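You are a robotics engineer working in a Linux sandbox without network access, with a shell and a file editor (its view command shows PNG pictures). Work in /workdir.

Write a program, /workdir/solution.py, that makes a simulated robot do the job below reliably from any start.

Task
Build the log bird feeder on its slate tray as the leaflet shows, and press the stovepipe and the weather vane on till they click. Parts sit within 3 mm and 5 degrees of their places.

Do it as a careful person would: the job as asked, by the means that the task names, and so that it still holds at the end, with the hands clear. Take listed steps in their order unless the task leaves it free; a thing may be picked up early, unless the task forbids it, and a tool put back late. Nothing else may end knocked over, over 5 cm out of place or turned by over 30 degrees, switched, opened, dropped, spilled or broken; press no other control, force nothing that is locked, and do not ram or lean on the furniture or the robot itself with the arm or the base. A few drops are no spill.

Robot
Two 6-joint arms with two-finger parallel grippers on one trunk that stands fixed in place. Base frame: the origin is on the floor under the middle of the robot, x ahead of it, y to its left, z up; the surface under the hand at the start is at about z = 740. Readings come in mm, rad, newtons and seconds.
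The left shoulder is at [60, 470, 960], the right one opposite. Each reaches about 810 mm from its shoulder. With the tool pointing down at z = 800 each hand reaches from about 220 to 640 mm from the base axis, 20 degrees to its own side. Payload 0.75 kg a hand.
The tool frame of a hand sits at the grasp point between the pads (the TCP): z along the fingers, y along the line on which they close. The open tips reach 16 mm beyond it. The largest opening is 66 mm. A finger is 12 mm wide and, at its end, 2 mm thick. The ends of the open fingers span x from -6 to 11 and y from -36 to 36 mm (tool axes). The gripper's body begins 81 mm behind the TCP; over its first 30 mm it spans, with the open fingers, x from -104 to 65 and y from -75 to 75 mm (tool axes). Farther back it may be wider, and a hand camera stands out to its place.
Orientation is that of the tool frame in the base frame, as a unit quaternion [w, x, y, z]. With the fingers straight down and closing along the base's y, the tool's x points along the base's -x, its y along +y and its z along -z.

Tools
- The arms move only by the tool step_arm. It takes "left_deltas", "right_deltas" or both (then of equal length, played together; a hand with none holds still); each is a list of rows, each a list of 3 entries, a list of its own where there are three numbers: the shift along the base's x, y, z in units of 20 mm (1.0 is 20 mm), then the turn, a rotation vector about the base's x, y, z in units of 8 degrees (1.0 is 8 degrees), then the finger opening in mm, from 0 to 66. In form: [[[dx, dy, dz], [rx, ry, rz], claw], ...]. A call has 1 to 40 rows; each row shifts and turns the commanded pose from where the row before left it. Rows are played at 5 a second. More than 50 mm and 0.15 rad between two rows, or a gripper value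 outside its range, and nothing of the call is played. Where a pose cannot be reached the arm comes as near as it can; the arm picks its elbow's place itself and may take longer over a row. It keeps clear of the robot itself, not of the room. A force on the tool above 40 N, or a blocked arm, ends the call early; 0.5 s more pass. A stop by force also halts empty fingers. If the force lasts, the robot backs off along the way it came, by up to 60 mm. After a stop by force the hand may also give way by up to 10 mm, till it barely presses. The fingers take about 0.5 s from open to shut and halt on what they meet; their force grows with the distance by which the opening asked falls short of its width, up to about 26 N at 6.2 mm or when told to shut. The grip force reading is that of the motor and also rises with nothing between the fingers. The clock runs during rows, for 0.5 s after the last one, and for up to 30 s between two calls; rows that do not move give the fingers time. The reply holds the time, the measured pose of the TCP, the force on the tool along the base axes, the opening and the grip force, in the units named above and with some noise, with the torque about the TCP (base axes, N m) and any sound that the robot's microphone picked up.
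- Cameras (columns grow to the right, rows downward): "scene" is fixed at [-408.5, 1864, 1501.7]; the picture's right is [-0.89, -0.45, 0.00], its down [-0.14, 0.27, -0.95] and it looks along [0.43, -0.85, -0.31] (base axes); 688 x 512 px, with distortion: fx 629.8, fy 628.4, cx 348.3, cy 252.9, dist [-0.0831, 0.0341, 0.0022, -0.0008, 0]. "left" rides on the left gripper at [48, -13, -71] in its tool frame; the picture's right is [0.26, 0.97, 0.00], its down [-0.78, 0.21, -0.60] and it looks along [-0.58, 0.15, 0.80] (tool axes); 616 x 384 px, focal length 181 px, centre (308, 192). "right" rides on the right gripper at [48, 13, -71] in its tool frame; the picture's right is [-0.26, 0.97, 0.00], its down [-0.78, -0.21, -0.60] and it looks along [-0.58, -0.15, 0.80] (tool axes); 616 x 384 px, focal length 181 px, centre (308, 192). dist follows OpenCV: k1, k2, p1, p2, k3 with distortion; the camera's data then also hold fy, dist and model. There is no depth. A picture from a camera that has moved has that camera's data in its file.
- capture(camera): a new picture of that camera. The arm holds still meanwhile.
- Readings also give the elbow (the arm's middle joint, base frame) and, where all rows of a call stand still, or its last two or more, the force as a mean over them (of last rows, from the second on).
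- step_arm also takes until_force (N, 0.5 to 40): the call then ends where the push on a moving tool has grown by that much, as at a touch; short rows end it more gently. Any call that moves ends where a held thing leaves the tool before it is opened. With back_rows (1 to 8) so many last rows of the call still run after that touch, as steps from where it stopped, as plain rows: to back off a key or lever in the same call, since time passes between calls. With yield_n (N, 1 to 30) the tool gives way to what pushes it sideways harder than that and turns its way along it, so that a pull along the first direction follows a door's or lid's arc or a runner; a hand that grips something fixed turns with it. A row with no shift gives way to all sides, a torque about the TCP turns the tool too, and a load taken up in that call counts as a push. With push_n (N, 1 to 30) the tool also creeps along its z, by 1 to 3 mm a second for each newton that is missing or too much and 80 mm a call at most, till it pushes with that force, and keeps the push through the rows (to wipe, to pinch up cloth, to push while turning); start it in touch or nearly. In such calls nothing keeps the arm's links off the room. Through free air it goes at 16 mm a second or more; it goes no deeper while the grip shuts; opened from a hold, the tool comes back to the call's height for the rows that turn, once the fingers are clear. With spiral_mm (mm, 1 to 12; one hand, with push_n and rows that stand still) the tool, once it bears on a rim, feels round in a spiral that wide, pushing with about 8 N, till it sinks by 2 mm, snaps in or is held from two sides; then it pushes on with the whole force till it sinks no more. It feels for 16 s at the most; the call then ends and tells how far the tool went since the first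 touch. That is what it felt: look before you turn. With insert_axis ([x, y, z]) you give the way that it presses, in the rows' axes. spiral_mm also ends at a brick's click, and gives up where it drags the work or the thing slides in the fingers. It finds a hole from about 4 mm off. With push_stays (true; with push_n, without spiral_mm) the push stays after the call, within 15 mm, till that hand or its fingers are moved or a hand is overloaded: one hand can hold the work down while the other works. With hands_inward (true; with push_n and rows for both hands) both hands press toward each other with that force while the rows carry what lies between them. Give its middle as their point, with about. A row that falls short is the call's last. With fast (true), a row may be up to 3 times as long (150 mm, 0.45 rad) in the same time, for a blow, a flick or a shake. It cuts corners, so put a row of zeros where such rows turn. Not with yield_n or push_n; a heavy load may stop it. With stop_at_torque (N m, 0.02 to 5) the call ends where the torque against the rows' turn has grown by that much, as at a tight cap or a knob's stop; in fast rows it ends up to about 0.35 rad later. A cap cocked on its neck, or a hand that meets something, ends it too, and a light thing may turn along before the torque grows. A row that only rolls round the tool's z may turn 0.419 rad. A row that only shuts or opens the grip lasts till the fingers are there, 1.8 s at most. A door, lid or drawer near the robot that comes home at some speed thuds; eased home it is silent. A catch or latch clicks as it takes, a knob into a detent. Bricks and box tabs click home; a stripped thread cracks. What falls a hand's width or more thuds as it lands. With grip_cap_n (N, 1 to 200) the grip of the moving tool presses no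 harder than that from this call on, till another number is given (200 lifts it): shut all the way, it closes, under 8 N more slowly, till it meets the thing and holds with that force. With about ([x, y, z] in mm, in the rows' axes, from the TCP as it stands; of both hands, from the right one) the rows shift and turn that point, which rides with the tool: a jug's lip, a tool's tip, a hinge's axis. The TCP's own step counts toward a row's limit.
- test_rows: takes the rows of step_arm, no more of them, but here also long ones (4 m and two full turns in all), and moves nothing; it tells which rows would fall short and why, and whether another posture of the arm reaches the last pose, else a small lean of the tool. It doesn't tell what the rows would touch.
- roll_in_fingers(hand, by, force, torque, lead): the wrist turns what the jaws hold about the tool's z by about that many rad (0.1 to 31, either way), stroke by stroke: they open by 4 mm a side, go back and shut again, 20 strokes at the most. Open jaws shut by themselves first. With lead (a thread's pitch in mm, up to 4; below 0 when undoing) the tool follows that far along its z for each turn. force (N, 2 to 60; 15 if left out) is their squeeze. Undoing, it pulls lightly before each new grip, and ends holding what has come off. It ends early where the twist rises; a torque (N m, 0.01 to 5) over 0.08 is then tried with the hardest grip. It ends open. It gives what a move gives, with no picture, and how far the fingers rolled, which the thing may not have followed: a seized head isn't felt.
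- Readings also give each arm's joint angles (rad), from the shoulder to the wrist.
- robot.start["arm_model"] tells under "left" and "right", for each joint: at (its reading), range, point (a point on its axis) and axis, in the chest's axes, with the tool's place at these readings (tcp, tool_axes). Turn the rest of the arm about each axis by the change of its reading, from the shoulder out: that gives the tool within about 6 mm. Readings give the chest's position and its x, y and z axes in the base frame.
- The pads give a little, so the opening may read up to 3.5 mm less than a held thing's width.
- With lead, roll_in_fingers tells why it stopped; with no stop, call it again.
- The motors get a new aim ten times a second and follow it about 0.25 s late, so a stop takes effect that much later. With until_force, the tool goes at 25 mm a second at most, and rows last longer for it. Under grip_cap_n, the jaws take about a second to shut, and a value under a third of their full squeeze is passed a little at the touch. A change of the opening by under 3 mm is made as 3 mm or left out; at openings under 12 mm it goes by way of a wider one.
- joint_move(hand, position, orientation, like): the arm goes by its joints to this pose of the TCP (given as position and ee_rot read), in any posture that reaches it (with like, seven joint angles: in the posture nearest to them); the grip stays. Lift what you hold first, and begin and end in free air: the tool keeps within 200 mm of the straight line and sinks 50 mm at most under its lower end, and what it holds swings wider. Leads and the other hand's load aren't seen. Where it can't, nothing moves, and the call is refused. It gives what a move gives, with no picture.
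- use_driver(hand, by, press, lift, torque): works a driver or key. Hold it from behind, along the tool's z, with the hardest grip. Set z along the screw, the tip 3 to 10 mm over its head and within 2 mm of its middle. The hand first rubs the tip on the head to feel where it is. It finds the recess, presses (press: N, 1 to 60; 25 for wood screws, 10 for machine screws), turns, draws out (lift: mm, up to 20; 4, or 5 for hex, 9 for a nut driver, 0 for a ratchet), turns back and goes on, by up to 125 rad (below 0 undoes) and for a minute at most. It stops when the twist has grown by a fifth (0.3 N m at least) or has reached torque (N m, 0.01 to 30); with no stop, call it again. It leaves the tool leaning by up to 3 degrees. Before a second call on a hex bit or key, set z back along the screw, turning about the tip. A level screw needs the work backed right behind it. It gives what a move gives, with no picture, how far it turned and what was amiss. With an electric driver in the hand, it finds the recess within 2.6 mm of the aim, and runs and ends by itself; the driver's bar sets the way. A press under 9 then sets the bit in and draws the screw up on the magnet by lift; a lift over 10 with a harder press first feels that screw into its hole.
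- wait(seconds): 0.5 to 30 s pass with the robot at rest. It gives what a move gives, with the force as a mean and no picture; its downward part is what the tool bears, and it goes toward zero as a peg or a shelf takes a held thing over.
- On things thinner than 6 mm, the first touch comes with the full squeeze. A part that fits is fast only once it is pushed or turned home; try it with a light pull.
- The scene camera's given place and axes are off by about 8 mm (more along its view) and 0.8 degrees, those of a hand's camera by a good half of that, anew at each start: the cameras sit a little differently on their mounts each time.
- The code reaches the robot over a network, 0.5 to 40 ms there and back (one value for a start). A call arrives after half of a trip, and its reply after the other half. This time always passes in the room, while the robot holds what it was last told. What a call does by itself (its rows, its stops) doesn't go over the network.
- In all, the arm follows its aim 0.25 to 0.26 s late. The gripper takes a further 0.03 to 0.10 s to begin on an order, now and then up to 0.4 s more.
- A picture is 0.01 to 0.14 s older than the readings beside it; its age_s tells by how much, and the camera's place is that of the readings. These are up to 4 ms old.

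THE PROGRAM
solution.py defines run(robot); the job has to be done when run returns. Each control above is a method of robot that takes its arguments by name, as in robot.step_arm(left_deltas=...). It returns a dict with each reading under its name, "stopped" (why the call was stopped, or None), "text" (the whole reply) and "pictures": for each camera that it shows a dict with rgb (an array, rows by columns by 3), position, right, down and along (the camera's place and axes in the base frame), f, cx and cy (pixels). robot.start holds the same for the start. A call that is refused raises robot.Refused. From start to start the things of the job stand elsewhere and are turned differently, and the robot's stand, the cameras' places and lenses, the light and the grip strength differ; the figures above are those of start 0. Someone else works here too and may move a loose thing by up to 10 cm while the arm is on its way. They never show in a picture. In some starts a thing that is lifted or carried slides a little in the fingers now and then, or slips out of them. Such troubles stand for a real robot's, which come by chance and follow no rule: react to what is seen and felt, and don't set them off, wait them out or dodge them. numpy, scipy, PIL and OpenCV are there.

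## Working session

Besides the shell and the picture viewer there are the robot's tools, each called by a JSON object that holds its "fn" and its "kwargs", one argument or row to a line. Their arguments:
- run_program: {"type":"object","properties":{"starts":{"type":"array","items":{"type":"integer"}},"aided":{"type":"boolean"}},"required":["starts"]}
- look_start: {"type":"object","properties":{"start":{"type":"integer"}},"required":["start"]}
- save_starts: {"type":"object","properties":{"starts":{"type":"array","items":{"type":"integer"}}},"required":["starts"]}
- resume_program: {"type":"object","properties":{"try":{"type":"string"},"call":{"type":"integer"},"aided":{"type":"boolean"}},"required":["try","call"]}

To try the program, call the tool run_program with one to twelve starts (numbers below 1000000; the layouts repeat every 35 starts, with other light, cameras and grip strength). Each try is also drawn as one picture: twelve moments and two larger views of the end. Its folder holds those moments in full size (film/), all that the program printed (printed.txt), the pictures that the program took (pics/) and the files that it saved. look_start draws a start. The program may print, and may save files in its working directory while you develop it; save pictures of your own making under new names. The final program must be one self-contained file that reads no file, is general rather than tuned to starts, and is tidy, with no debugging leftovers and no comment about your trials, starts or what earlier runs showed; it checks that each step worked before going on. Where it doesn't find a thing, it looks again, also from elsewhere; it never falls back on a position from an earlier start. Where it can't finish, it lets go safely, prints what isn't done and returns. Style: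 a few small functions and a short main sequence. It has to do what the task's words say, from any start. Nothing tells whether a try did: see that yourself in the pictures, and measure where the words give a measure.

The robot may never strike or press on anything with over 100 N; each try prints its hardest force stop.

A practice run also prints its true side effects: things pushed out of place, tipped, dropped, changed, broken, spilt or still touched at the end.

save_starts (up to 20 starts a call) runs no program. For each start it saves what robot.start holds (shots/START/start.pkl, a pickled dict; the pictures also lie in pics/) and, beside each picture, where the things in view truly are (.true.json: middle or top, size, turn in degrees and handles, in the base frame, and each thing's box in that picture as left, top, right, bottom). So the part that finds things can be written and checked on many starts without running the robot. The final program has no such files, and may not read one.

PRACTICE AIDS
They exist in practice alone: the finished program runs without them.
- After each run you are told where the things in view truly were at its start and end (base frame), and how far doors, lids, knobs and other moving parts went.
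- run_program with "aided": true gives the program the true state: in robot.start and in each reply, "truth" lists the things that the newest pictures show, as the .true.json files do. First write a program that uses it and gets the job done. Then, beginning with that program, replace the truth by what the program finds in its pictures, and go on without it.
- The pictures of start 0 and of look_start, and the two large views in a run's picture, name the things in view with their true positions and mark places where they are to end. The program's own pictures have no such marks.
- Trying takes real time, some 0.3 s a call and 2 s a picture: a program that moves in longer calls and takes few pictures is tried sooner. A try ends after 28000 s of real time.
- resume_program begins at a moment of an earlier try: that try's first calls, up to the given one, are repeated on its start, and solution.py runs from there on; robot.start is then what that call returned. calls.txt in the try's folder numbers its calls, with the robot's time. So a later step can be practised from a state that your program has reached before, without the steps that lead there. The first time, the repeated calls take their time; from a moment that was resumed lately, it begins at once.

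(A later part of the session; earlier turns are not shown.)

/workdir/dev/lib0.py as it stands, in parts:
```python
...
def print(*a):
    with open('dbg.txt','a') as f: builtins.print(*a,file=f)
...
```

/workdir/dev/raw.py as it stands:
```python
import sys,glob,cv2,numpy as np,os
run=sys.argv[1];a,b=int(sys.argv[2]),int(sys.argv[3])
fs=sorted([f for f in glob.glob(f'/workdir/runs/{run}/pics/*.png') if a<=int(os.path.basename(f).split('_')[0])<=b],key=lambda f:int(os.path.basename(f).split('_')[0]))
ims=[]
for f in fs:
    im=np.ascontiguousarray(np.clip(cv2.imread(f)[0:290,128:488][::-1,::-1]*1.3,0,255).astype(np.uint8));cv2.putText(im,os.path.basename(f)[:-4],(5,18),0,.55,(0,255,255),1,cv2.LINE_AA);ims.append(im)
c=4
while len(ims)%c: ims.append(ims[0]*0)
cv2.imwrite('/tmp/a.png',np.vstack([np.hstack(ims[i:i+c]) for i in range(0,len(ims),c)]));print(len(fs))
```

View /tmp/a.png

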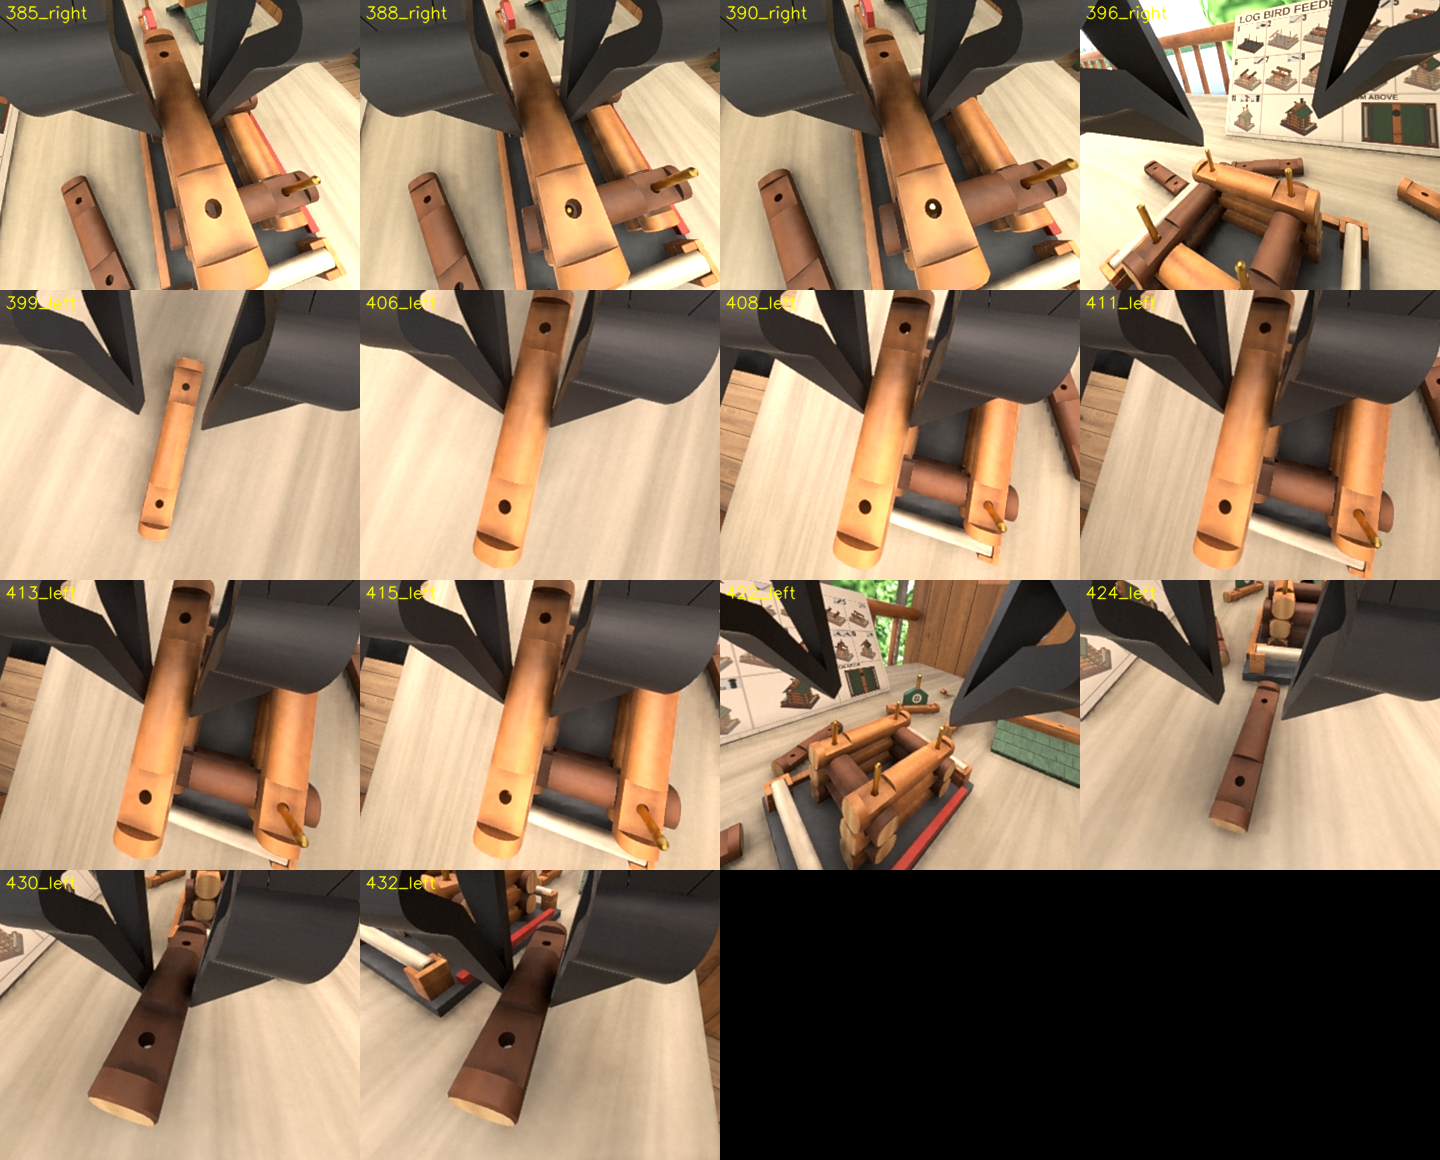

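```bash
cd /workdir; python dev/raw.py 036_start14 433 500
```

```text
20
```

View /tmp/a.png

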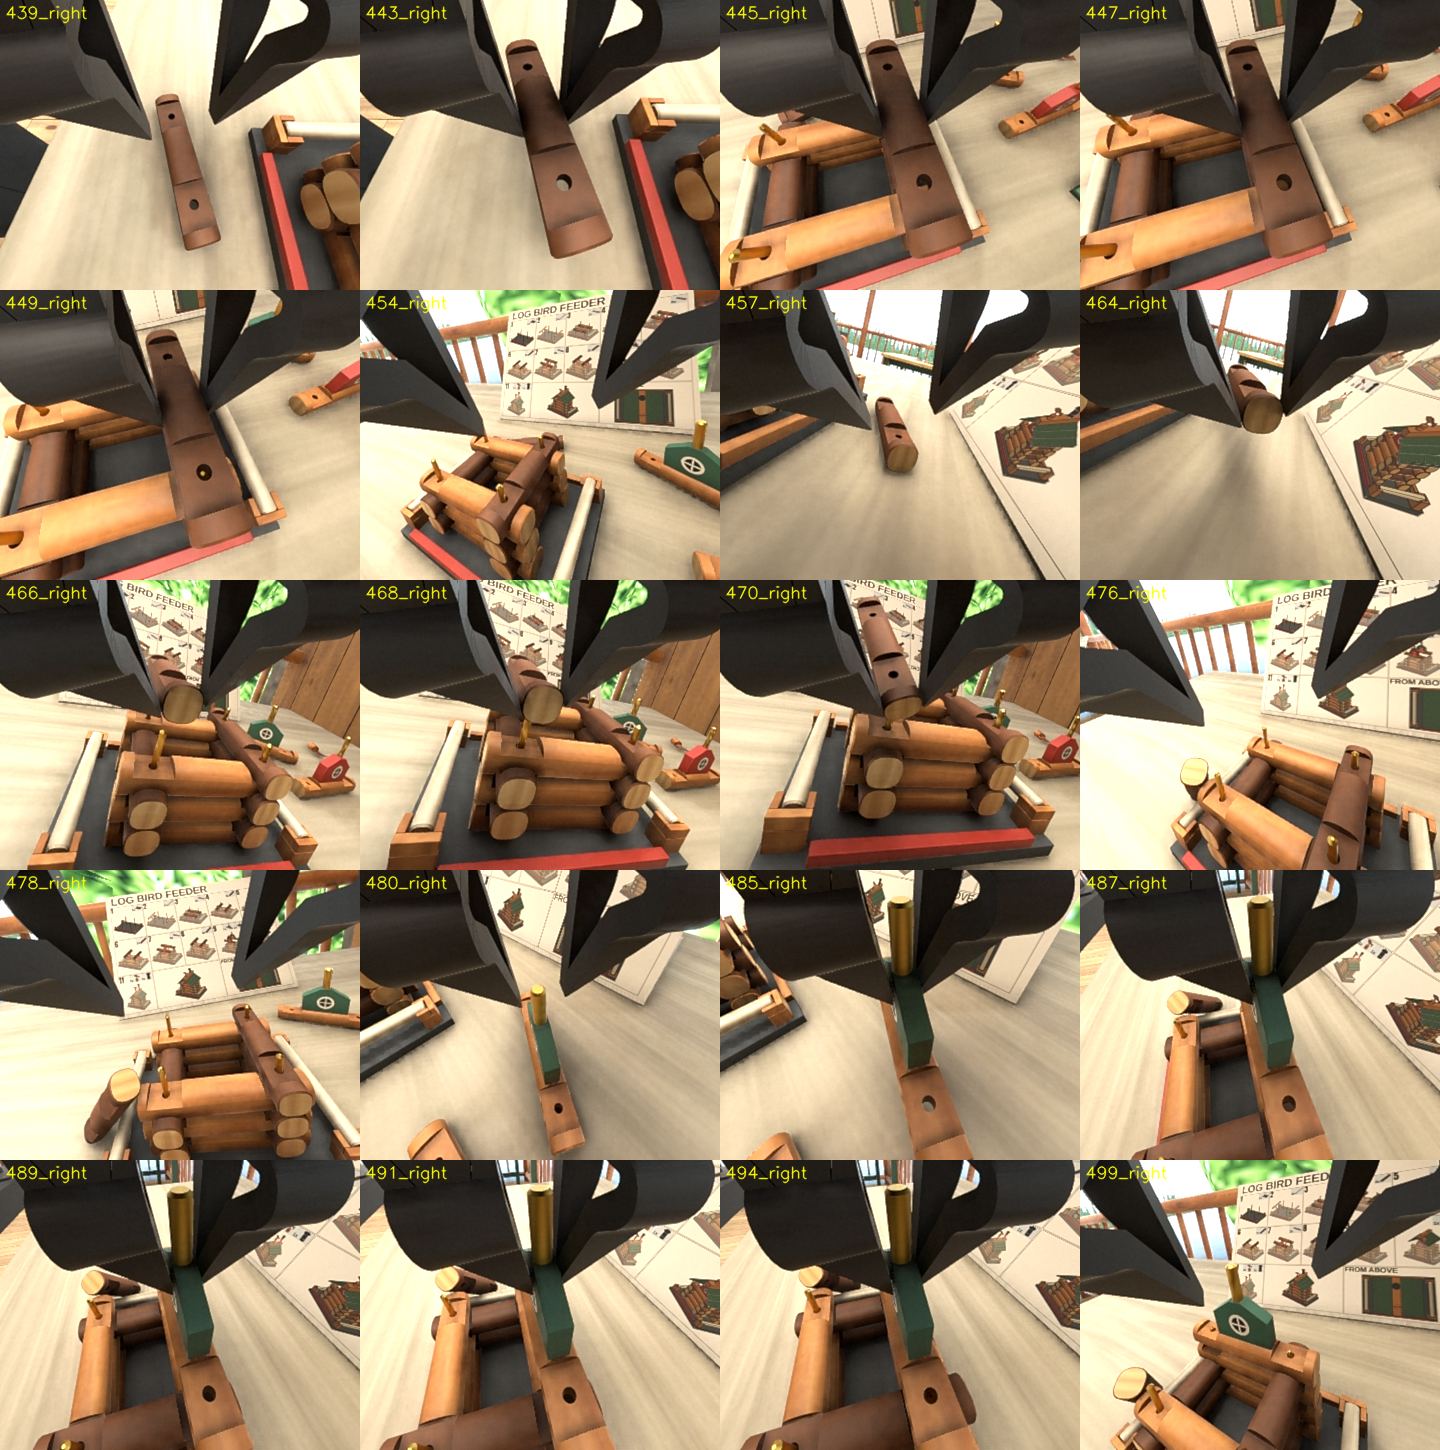

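```bash
cd /workdir; python dev/raw.py 036_start12 275 360; python - <<'E'
import glob,re,collections
D=collections.defaultdict(list)
for f in glob.glob('/workdir/runs/03[357]_*/dbg.txt'):
    name=None
    for l in open(f):
        if l.startswith('STEP'): name=' '.join(l.split(' call')[0].split()[2:])
        m=re.match(r'\s+inspect (\S+) \[(.*)\]',l)
        if m: D[name].append(float(m[1]))
for k,v in D.items(): print(k,len(v),sorted(v)[:14],'median',sorted(v)[len(v)//2])
E
```

```text
23
long log 104 [0.75, 0.76, 0.78, 0.79, 0.8, 0.81, 0.81, 0.81, 0.82, 0.82, 0.82, 0.83, 0.83, 0.83] median 0.9
short log 87 [0.76, 0.76, 0.78, 0.81, 0.82, 0.82, 0.84, 0.84, 0.85, 0.86, 0.89, 0.89, 0.89, 0.89] median 1.0
green gable 11 [0.75, 0.78, 0.82, 0.83, 0.83, 0.84, 0.86, 0.87, 0.89, 0.91, 0.94] median 0.84
red gable 11 [0.67, 0.71, 0.72, 0.72, 0.73, 0.76, 0.78, 0.8, 0.81, 0.87, 0.89] median 0.76
roof 11 [0.66, 0.68, 0.72, 0.75, 0.76, 0.78, 0.78, 0.78, 0.79, 0.9, 0.95] median 0.78
```

View /tmp/a.png

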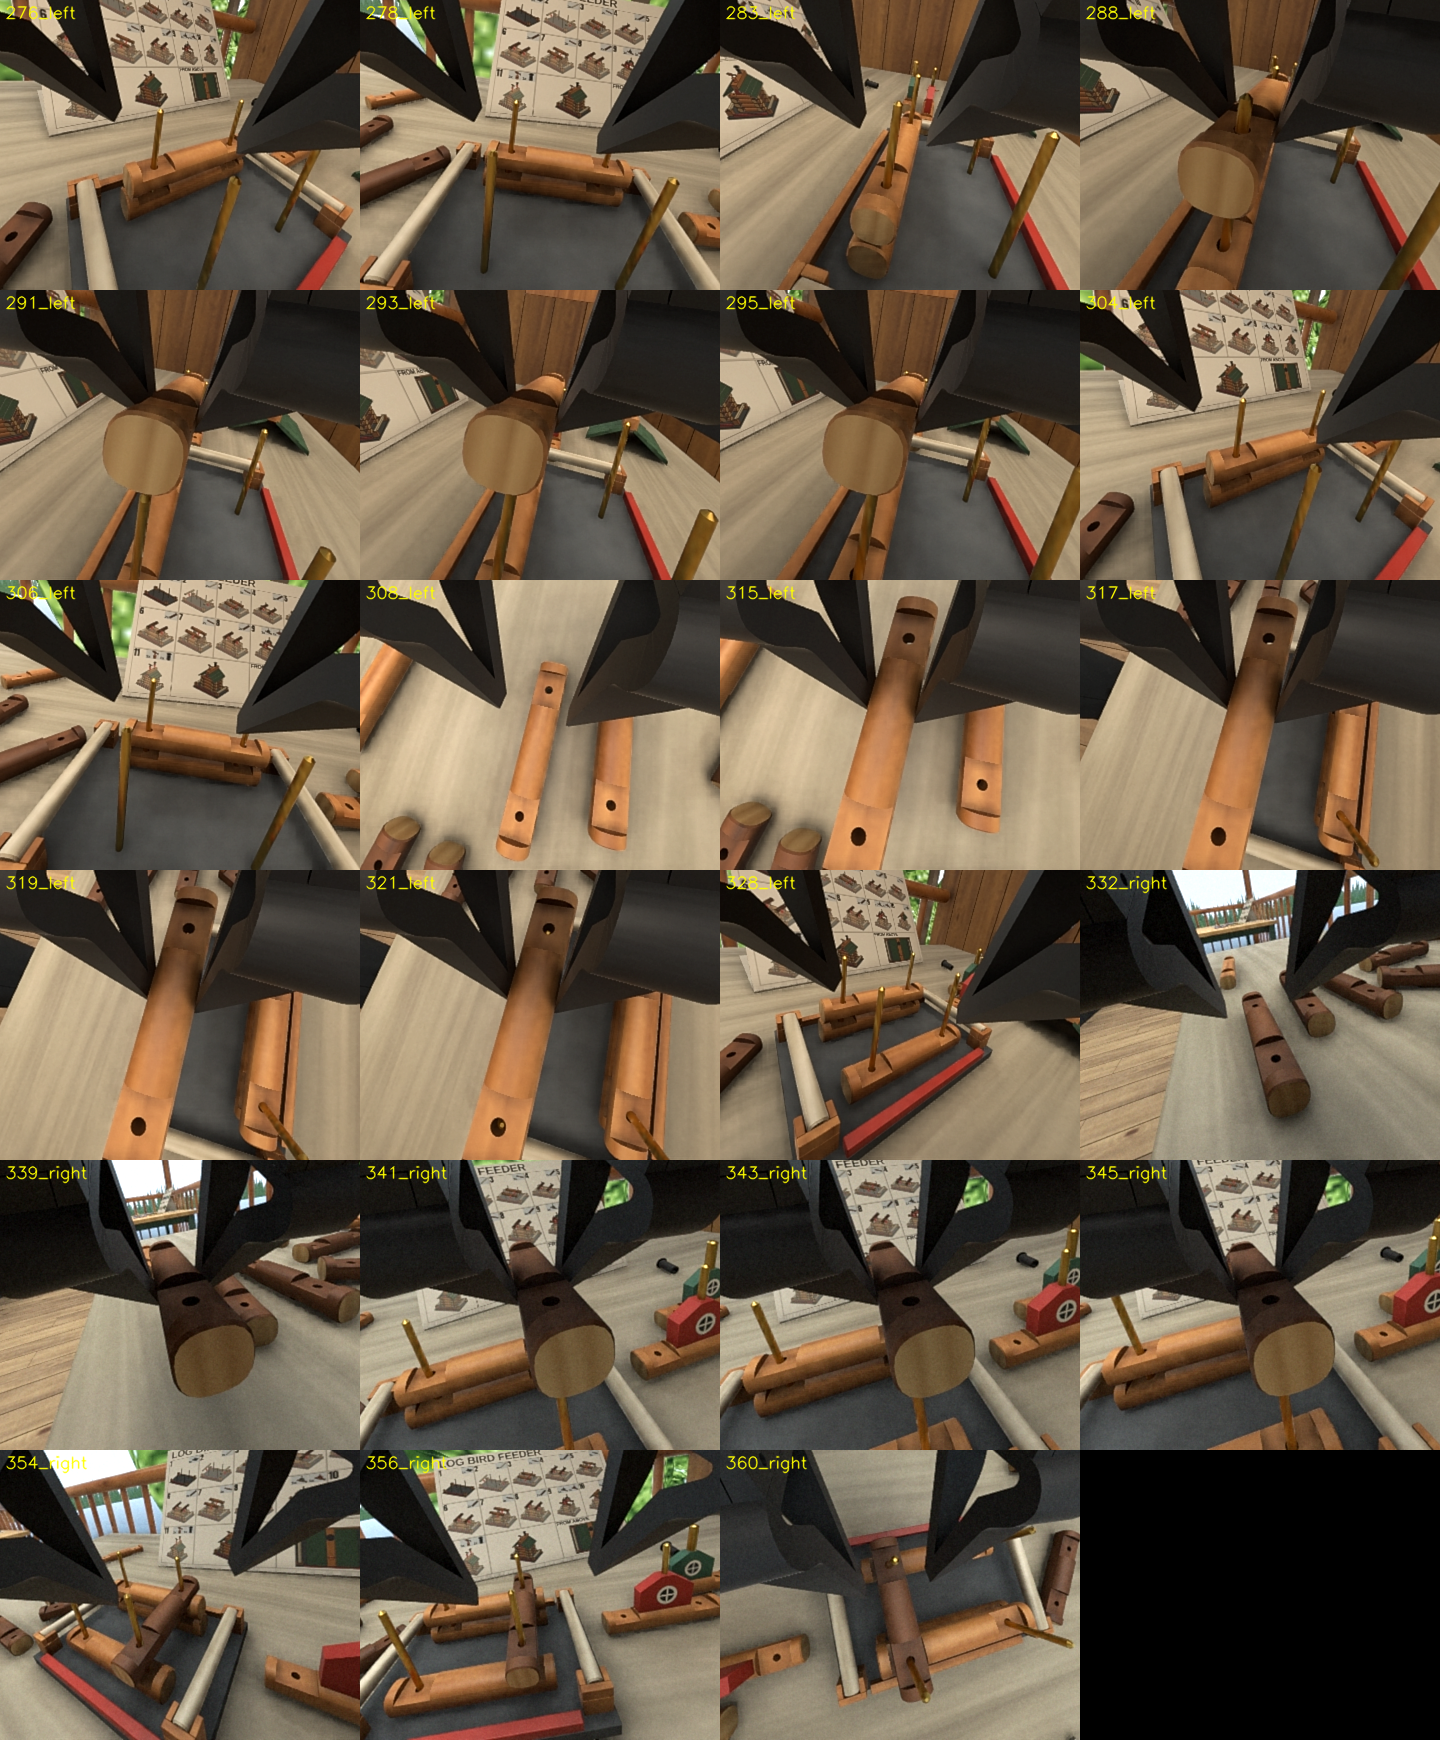

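```bash
cd /workdir; python dev/raw.py 036_start12 150 270; sed -n 165,215p runs/036_start12/calls.txt | awk '{printf "%s@%s:%s ",$1,$2,substr($4,1,4)}'; grep -n -B12 -A6 "held thing left" runs/037_start12/dbg.txt | cut -c1-140 | head -60
```

```text
36
165@386.7:step 166@391.9:step 167@391.9:capt 168@396.5:step 169@398.2:step 170@401.8:step 171@401.8:capt 172@408.5:step 173@408.6:capt 174@416.0:step 175@416.1:capt 176@419.4:step 177@419.5:capt 178@423.4:step 179@423.5:capt 180@426.6:step 181@426.7:capt 182@430.1:step 183@430.1:capt 184@433.3:step 185@433.3:capt 186@437.7:step 187@437.7:capt 188@441.5:step 189@441.5:capt 190@447.1:step 191@449.4:step 192@449.5:capt 193@452.9:step 194@452.9:capt 195@456.9:step 196@456.9:capt 197@460.1:step 198@460.1:capt 199@463.5:step 200@463.5:capt 201@466.7:step 202@466.7:capt 203@479.9:step 204@479.9:capt 205@483.0:step 206@483.9:step 207@485.5:step 208@487.4:step 209@487.5:capt 210@492.8:step 211@492.9:capt 212@494.7:step 213@494.8:capt 214@496.7:step 215@496.7:capt 149-      thread 0 [0.0 0.0 -8.0] [0.2 -0.8 -8.1]
150-    threaded [-0.8 -0.2 -8.1 -0.7 -0.1 -0.4]
151-      lower [-0.0 0.5 30.1 0.2 -0.4 -0.3]
152-      lower [0.6 0.9 4.7 0.1 -0.4 0.0]
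153-      lower [0.9 0.2 -0.9 -0.2 -0.3 -0.3]
154-    sight 0.93 [-0.7 -0.7 -0.5 0.2 -0.5 -0.1]
155-    inspect 0.91 [-0.3 0.1 -0.6 -0.5 -0.1 0.1]
156-STEP 7 long log call 251 t 616 cpu 51
157-  start long log [532.4 365.7 752.0] left cost 0.6 grasp 0.2 direct
158-    look 1.05 [0.6 -0.5 -1.1 -0.1 -0.4 0.2]
159-      settle [0.5 0.3 -0.4]
160-    gap 22.60 [0.6 0.1 -0.2 0.1 0.2 0.4]
161:      [256] stopped=stopped in row 7 (left hand): the held thing left the tool; the commanded pose is now the measured one
162:  SETBACK stopped in row 7 (left hand): the held thing left the tool; the commanded pose is now the measured one
163-   search long log 1 ((0.97 (529.00 362.00)) (0.22 (625.00 392.00)))
164-  start long log [324.3 366.9 752.2] left cost 0.6 grasp 0.2 direct
165-    look 1.10 [-1.2 -0.2 -1.0 0.1 0.2 0.1]
166-      settle [-1.0 0.7 0.7]
167-    gap 22.60 [-0.5 1.1 0.8 -0.2 0.0 -0.3]
168-    load 0.98 [1.9 1.2 0.8 0.1 -0.0 -0.1]
--
253-    sight 0.79 [-0.6 -0.7 -0.1 0.3 -0.2 0.1]
254-      thread 0 [0.0 0.0 -8.0] [-0.6 0.0 -9.2]
255-    threaded [-0.0 0.6 -9.2 0.4 -0.3 -0.3]
256-      lower [1.3 0.3 5.2 0.1 0.2 -0.1]
257-      lower [1.5 0.1 -1.0 0.0 -0.0 0.1]
258-    sight 0.85 [-0.5 -0.1 -0.4 -0.1 -0.4 0.3]
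259-    inspect 0.84 [-1.1 -0.9 -0.8 0.1 -0.2 0.2]
260-STEP 12 short log call 358 t 883 cpu 71
261-  start short log [637.8 398.1 752.0] left cost 5.8 grasp 2.4 direct
262-    look 1.11 [-1.6 -0.9 -0.6 0.1 0.1 -0.1]
263-      settle [-0.1 -0.1 -0.2]
264-    gap 24.40 [0.8 1.4 0.5 -0.4 -0.2 -0.1]
265:      [363] stopped=stopped in row 6 (left hand): the held thing left the tool; the commanded pose is now the measured one
266:  SETBACK stopped in row 6 (left hand): the held thing left the tool; the commanded pose is now the measured one
267-   search short log 1 ((1.12 (642.00 400.00)))
268-  start short log [641.8 399.5 751.8] left cost 5.8 grasp 2.4 direct
269-    look 1.12 [-1.4 -0.9 -0.4 0.1 0.1 -0.1]
270-      settle [0.8 0.0 -0.2]
271-    gap 24.10 [-0.2 -0.3 -0.3 -0.0 -0.0 0.4]
272-    load 1.13 [1.6 -2.1 1.6 -10.7 -0.1 -5.8]
```

View /tmp/a.png

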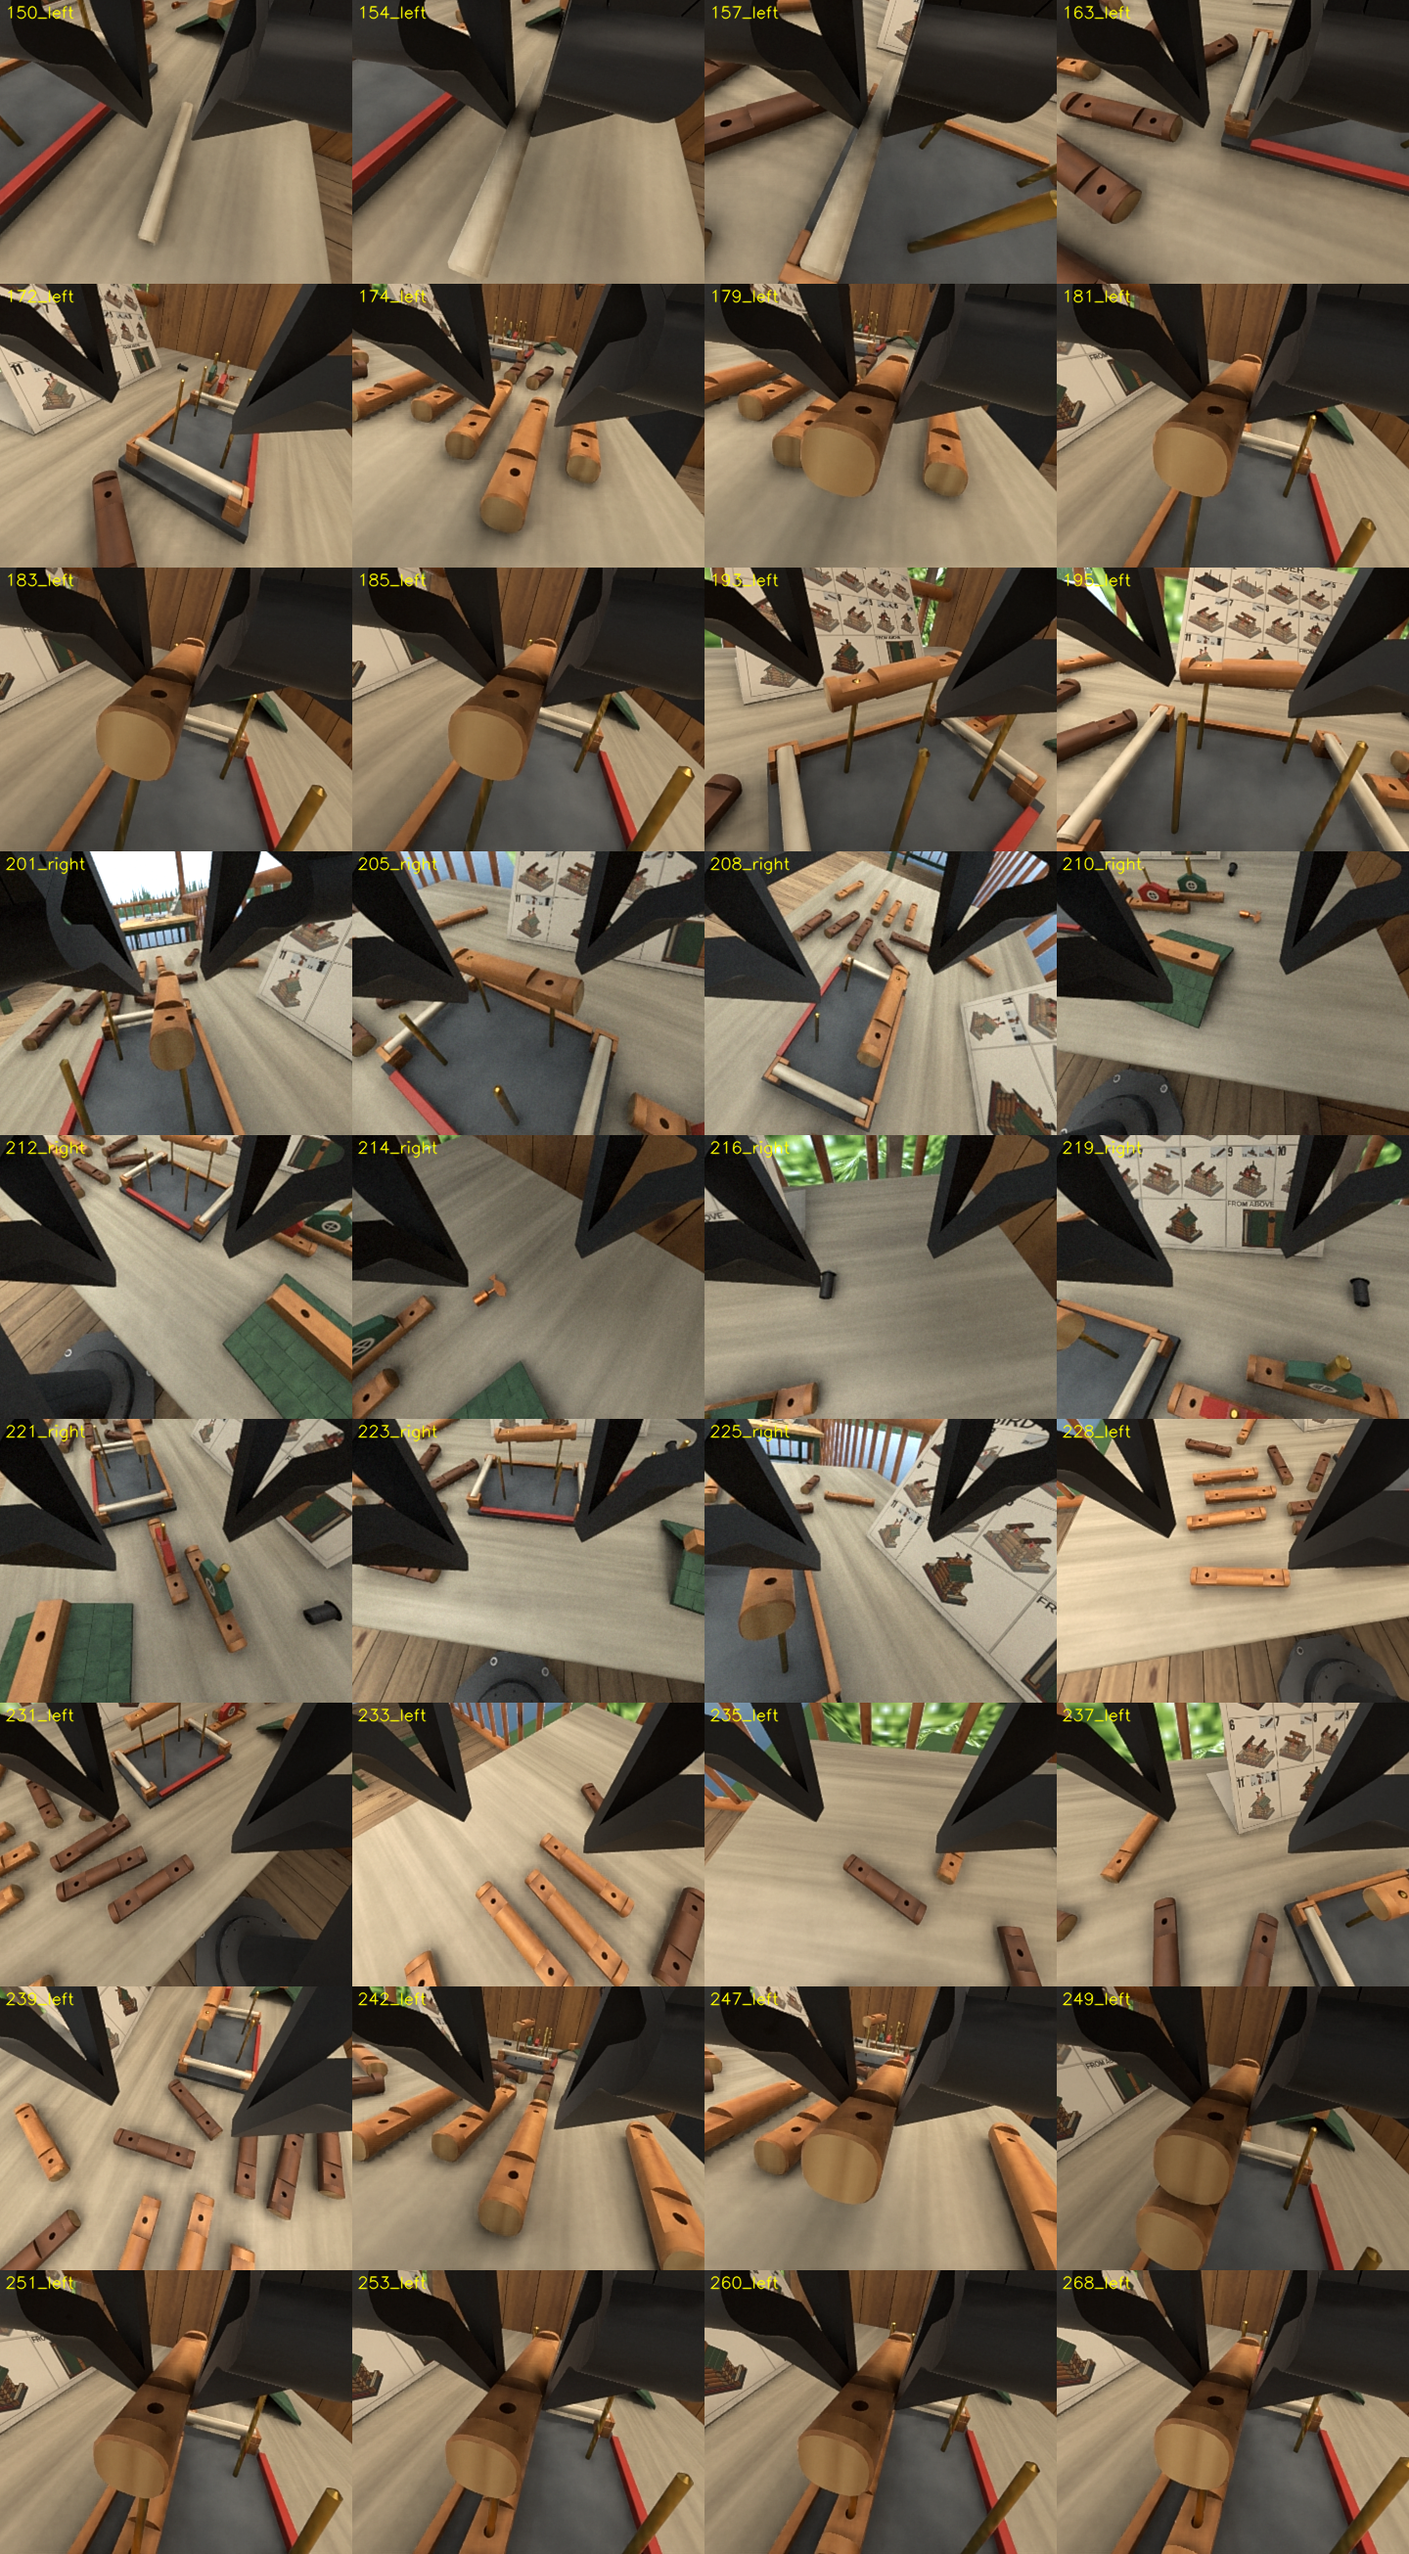

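```bash
cd /workdir; cat > dev/t_low.py <<'E'
import glob,re,sys
import numpy as np
rows=[]
for f in sorted(f for p in sys.argv[1:] for f in glob.glob(f'/workdir/runs/{p}_*/dbg.txt')):
    name=None;cur=None
    for l in open(f):
        if l.startswith('STEP'): name=' '.join(l.split(' call')[0].split()[1:])
        v=re.findall(r'\[([-\d. ]+)\]',l)
        if l.startswith('  start'): g=float(l.split('grasp')[1].split()[0])
        if 'threaded' in l: cur=dict(run=f.split('/')[3],name=name,thr=np.array(v[0].split(),float),low=[],out='',g=g);rows.append(cur)
        elif cur is not None and not cur['out']:
            if 'lower' in l: cur['low'].append(np.array(v[0].split(),float))
            elif 'inspect' in l or 'SETBACK' in l or 'press' in l or 'STEP' in l: cur['out']=l.strip()[:60]
print(len(rows))
for r in rows:
    last=r['low'][-1] if r['low'] else None
    if ('log' in r['name'] or 'gable' in r['name'] or 'roof' in r['name']) and (last is None or last[2]>2.6 or abs(r['thr'][3:]).max()>4):
        print(r['run'],r['name'],r['g'],r['thr'],[round(x[2],1) for x in r['low']],r['out'])
E
python dev/t_low.py 033 035 037 | cut -c1-190
```

```text
252
033_start36 10 long log 0.7 [-10.4   7.8 -15.7   1.1  -0.1  -0.2] [] SETBACK the long log is not on its pins
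033_start36 10 long log 0.7 [ -8.6   8.  -16.5   0.2  -0.7  -0.1] [] SETBACK the long log is not on its pins
033_start40 3 long log 0.0 [-1.9  4.5 -4.2 -2.6 -4.3 -0.3] [] SETBACK the long log is not on its pins
033_start63 16 roof 0.2 [ 5.4  1.4 -6.6 -0.4  9.2 -0.2] [] SETBACK the roof is not on its pins
033_start68 16 roof 1.2 [-4.2 -0.5 -5.3  0.2 -8.1 -0.4] [] SETBACK the roof is not on its pins
033_start68 16 roof 0.2 [-0.5  1.6 -9.3  0.1  0.2 -0.1] [np.float64(2.9), np.float64(3.1)] inspect 0.78 [0.1 0.0 1.4 -0.7 -0.3 0.1]
035_start6 4 short log 0.2 [ -0.   -0.1 -10.5  -1.4  -0.3  -0.2] [np.float64(39.3), np.float64(26.7), np.float64(21.1), np.float64(18.7), np.float64(17.4), np.float64(17.1)] inspect 0.76 [-0
035_start6 11 long log 2.2 [-0.1 -0.1 -5.3  2.6  5.3  1. ] [np.float64(9.6), np.float64(-1.2)] inspect 1.04 [-0.5 -0.3 0.2 -0.1 0.6 0.0]
035_start8 16 roof 1.2 [ 1.4 -1.  -5.8  0.4  4.7  0.4] [np.float64(2.5)] inspect 0.66 [-0.9 -0.9 -1.4 1.0 -0.5 0.0]
035_start9 3 long log 2.0 [ 1.1 -0.6 -7.8 11.2 -0.2 -0.3] [np.float64(40.4), np.float64(14.2), np.float64(3.3), np.float64(3.1)] inspect 0.90 [1.2 -1.0 19.3 -0.1 0.6 -0.3]
035_start9 3 long log 2.0 [ -0.2  -0.7 -10.2   2.4   0.6  -0.2] [np.float64(33.8), np.float64(6.5), np.float64(3.0), np.float64(2.8)] inspect 0.84 [1.4 -1.0 18.3 0.4 1.5 -0.7]
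035_start9 3 long log 2.0 [ 0.9 -1.  -7.2  9.7  0.3 -0.4] [np.float64(39.5), np.float64(11.4), np.float64(3.1), np.float64(3.0)] inspect 0.87 [1.3 -1.0 17.8 0.1 1.2 -0.7]
035_start9 3 long log 2.0 [ 0.4 -0.7 -5.6  7.2 -0.1 -0.1] [np.float64(41.7), np.float64(14.4), np.float64(5.1), np.float64(4.9)] inspect 0.78 [1.2 -0.5 19.0 0.1 0.9 -0.6]
035_start9 3 long log 2.0 [ 1.  -1.1 -7.   7.6  0.2 -0.7] [np.float64(40.0), np.float64(13.1), np.float64(2.4)] inspect 0.76 [1.2 -0.9 18.0 -0.4 1.3 -0.8]
035_start9 3 long log 2.0 [ 0.5 -0.1 -9.3  1.7  1.1  0.1] [np.float64(35.8), np.float64(8.9), np.float64(5.4), np.float64(5.3)] inspect 0.91 [1.0 -0.9 17.8 -0.4 1.5 -0.8]
037_start1 11 long log 4.1 [-0.7  2.5 -4.9 -3.4 -6.3  3. ] [np.float64(25.3), np.float64(21.7), np.float64(20.4), np.float64(18.7), np.float64(18.5)] SETBACK a pose was out of reach
037_start12 16 roof 0.9 [-0.9  1.  -4.8  0.3 -7.   0.1] [] SETBACK the roof is not on its pins
037_start14 13 short log 8.8 [ 1.3  5.6  2.7 -0.4 -7.2  3. ] [] SETBACK the short log is not on its pins
037_start14 13 short log 8.8 [ 8.1 -0.4 -2.7 -0.9 -3.7  0.6] [] SETBACK the short log is not on its pins
037_start20 13 short log 6.8 [ 1.3 -1.2  0.1  0.4  4.7  0.5] [] SETBACK the short log is not on its pins
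037_start20 13 short log 6.8 [ 1.1 -0.5 -2.5  1.7  5.2  0.1] [] SETBACK the short log is not on its pins
037_start33 16 roof 1.2 [-2.3 -1.4 -5.1  0.2  6.1  0.1] [np.float64(3.2), np.float64(2.4)] inspect 0.68 [-0.9 -1.4 -0.2 1.0 -0.2 0.0]
```

```bash
cd /workdir; n=$(ls runs/036_start12/pics | grep png | sort -n | tail -n +4 | grep -n "^181_" | cut -d: -f1); c=$(grep capture runs/036_start12/calls.txt | sed -n ${n}p | cut -d' ' -f1); sed -n "$c,$((c+16))p" runs/036_start12/calls.txt | tr '\n' ';'; echo; python - <<'E'
import json,cv2,numpy as np
ims=[]
for n,(x,y) in (('185_left',(330,130)),('193_left',(290,180)),('195_left',(290,180)),('205_right',(310,160)),('208_right',(290,130)),('201_right',(315,130))):
    im=cv2.imread(f'/workdir/runs/036_start12/pics/{n}.png')[max(y-75,0):y+75,x-100:x+100]
    ims.append(np.clip(cv2.resize(im,(480,360),interpolation=cv2.INTER_CUBIC)[::-1,::-1]*1.5,0,255).astype(np.uint8))
cv2.imwrite('/tmp/a.png',np.vstack([np.hstack(ims[:3]),np.hstack(ims[3:])]))
E
```

```text
149 354.6 s capture;150 356.3 s step_arm;151 356.3 s capture;152 358.2 s step_arm;153 358.2 s capture;154 360.3 s step_arm;155 362.1 s step_arm;156 363.8 s step_arm;157 365.4 s step_arm;158 368.1 s step_arm;159 371.5 s step_arm;160 371.6 s capture;161 375.2 s step_arm;162 375.3 s capture;163 377.0 s step_arm;164 378.7 s step_arm;165 386.7 s step_arm;
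```

View /tmp/a.png

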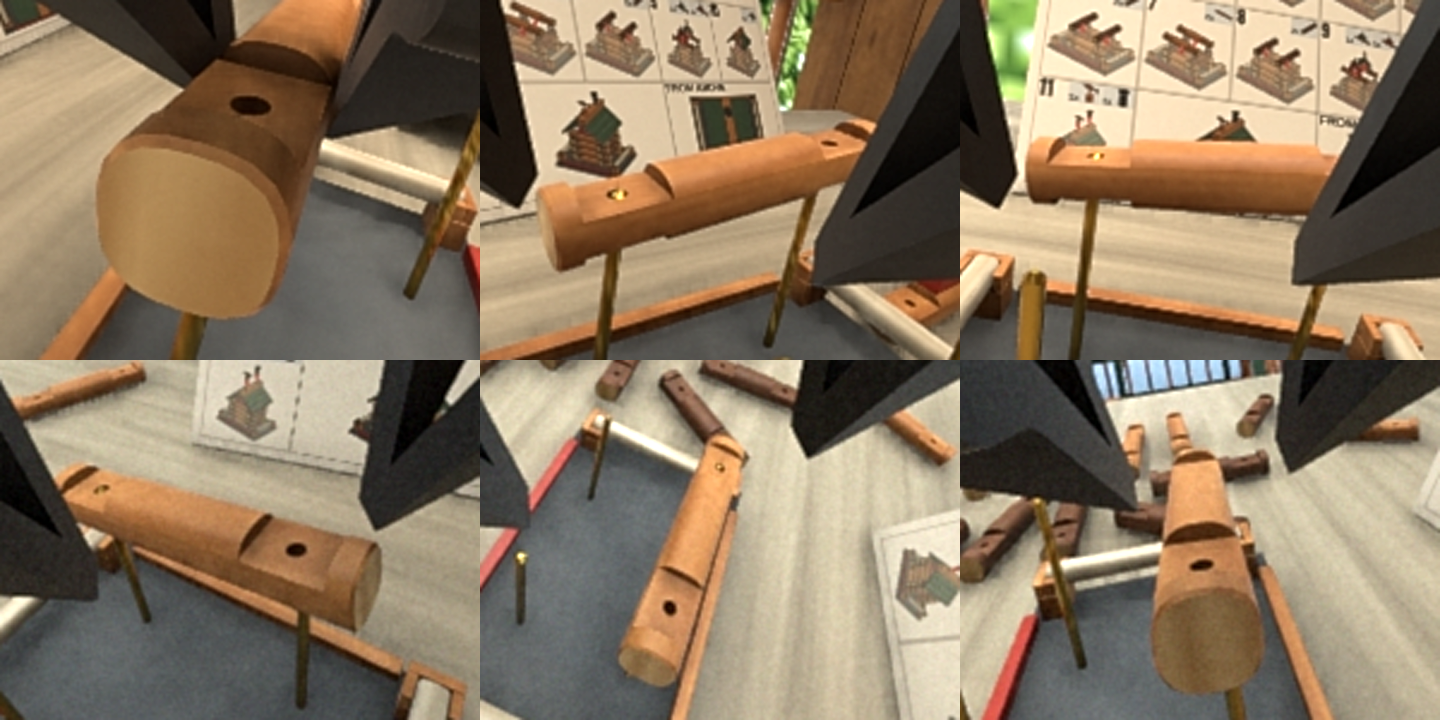

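```bash
cd /workdir; grep -n -B42 "short log did not go on" runs/037_start26/dbg.txt | cut -d- -f2- | cut -c1-110 | head -48; python - <<'E'
import glob,re,collections,numpy as np
D=collections.defaultdict(list)
for f in glob.glob('/workdir/runs/037_*/dbg.txt'):
    name=None
    for l in open(f):
        if l.startswith('  start'): name=l[8:].split(' [')[0]
        m=re.match(r'\s+load (\S+) \[(.*)\]',l)
        if m: D[name].append(float(m[1]))
for k,v in D.items(): print(k,len(v),np.percentile(v,[0,2,5,10,25,50]).round(2))
E
```

```text
  start short log [471.8 141.8 750.9] left cost 0.6 grasp 0.2 direct
    look 0.71 [-2.5 9.5 -0.4 0.1 0.1 0.4]
      settle [1.3 -1.8 1.9]
      settle [0.2 -0.4 0.7]
    gap 22.70 [-0.6 0.4 0.6 -0.1 -0.2 -0.1]
    load 0.62 [0.3 0.1 -0.8 -2.3 1.4 -0.8]
    load 0.66 [-0.1 0.1 0.4 0.2 0.3 0.0]
    sight 0.96 [0.6 0.3 -0.1 -0.1 0.2 -0.4]
    load 0.65 [-0.0 -0.0 0.3 -0.5 0.1 -0.2]
    sight 0.94 [0.2 0.0 -0.2 -0.2 0.3 -0.1]
    load 0.70 [0.1 0.1 0.9 -0.2 0.1 -0.1]
    sight 0.87 [0.5 -0.1 -0.2 -0.1 0.3 -0.0]
      thread 0 [0.0 0.0 -8.0] [2.4 1.0 -0.5]
      thread 1 [-1.7 -0.7 -8.0] [-1.8 3.3 -0.7]
      thread 2 [-1.1 -1.7 -8.0] [-1.5 -1.2 -0.6]
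      thread 3 [-0.7 -1.3 -8.0] [0.2 -1.3 -0.7]
      thread 4 [-0.7 -1.0 -8.0] [-2.2 2.5 -0.7]
      thread 5 [-0.1 -1.7 -8.0] [-0.9 -3.3 -0.9]
    load 0.63 [-0.1 0.1 -0.0 0.1 0.3 -0.1]
    sight 0.89 [0.4 0.2 -0.2 -0.1 0.2 0.1]
      thread 6 [0.2 -0.7 -8.0] [3.6 -1.2 -0.6]
      thread 7 [-2.3 0.1 -8.0] [-5.2 2.4 -0.6]
      thread 8 [-0.8 -0.6 -8.0] [-1.6 -3.4 -1.3]
      thread 9 [-0.3 0.4 -8.0] [2.3 3.8 -1.0]
      thread 10 [-0.9 -0.7 -8.0] [-4.4 1.7 -0.9]
      thread 11 [0.4 -1.2 -8.0] [1.0 -5.3 -1.4]
    load 0.69 [-0.0 0.0 -0.4 0.4 0.2 0.0]
    sight 0.89 [0.6 -0.4 -0.1 -0.0 0.3 0.0]
      thread 12 [0.1 0.4 -8.0] [0.4 4.2 -0.5]
      thread 13 [-0.3 -2.6 -8.0] [-2.0 -2.6 -1.3]
      thread 14 [0.4 -1.8 -8.0] [2.0 -4.1 -1.1]
      thread 15 [-0.2 -0.6 -8.0] [-2.1 5.3 -1.0]
      thread 16 [0.4 -2.1 -8.0] [-1.0 -4.6 -1.5]
      thread 17 [0.7 -0.8 -8.0] [1.9 -1.5 -1.3]
    load 0.68 [-0.0 -0.0 -0.4 -0.2 0.4 -0.0]
    sight 0.91 [0.3 0.5 -0.0 -0.0 0.3 -0.0]
      thread 18 [0.1 -0.3 -8.0] [-1.4 4.5 -0.8]
      thread 19 [1.1 -3.5 -8.0] [1.4 -7.8 -1.7]
      thread 20 [0.7 -1.1 -8.0] [2.3 2.2 -1.0]
      thread 21 [-0.0 -1.8 -8.0] [-3.6 1.3 -1.3]
      thread 22 [1.1 -2.2 -8.0] [2.2 -8.3 -1.9]
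      thread 23 [0.4 0.3 -8.0] [0.6 5.9 -1.3]
242:  SETBACK the short log did not go on
    load 0.65 [0.1 0.0 -0.5 0.2 0.1 -0.0]
    sight 0.95 [0.1 -0.1 -0.3 -0.1 0.3 -0.1]
    load 0.65 [-0.0 -0.1 -0.7 0.2 -0.0 0.1]
    sight 1.01 [0.6 0.5 -0.4 -0.2 0.3 -0.1]
    load 0.64 [0.1 -0.0 0.3 -0.1 -0.1 0.1]
perch 38 [0.65 0.67 0.79 0.83 0.87 0.92]
long log 219 [0.38 0.78 0.88 0.93 1.01 1.06]
short log 260 [0.58 0.63 0.66 0.89 1.07 1.1 ]
green gable 34 [0.82 0.85 0.86 0.87 0.91 0.96]
red gable 32 [0.74 0.8  0.84 0.84 0.88 0.94]
roof 40 [0.59 0.61 0.62 0.65 0.94 1.02]
pipe 56 [0.52 0.59 0.61 0.66 0.77 0.84]
vane 60 [0.52 0.54 0.64 0.66 0.79 0.86]
```

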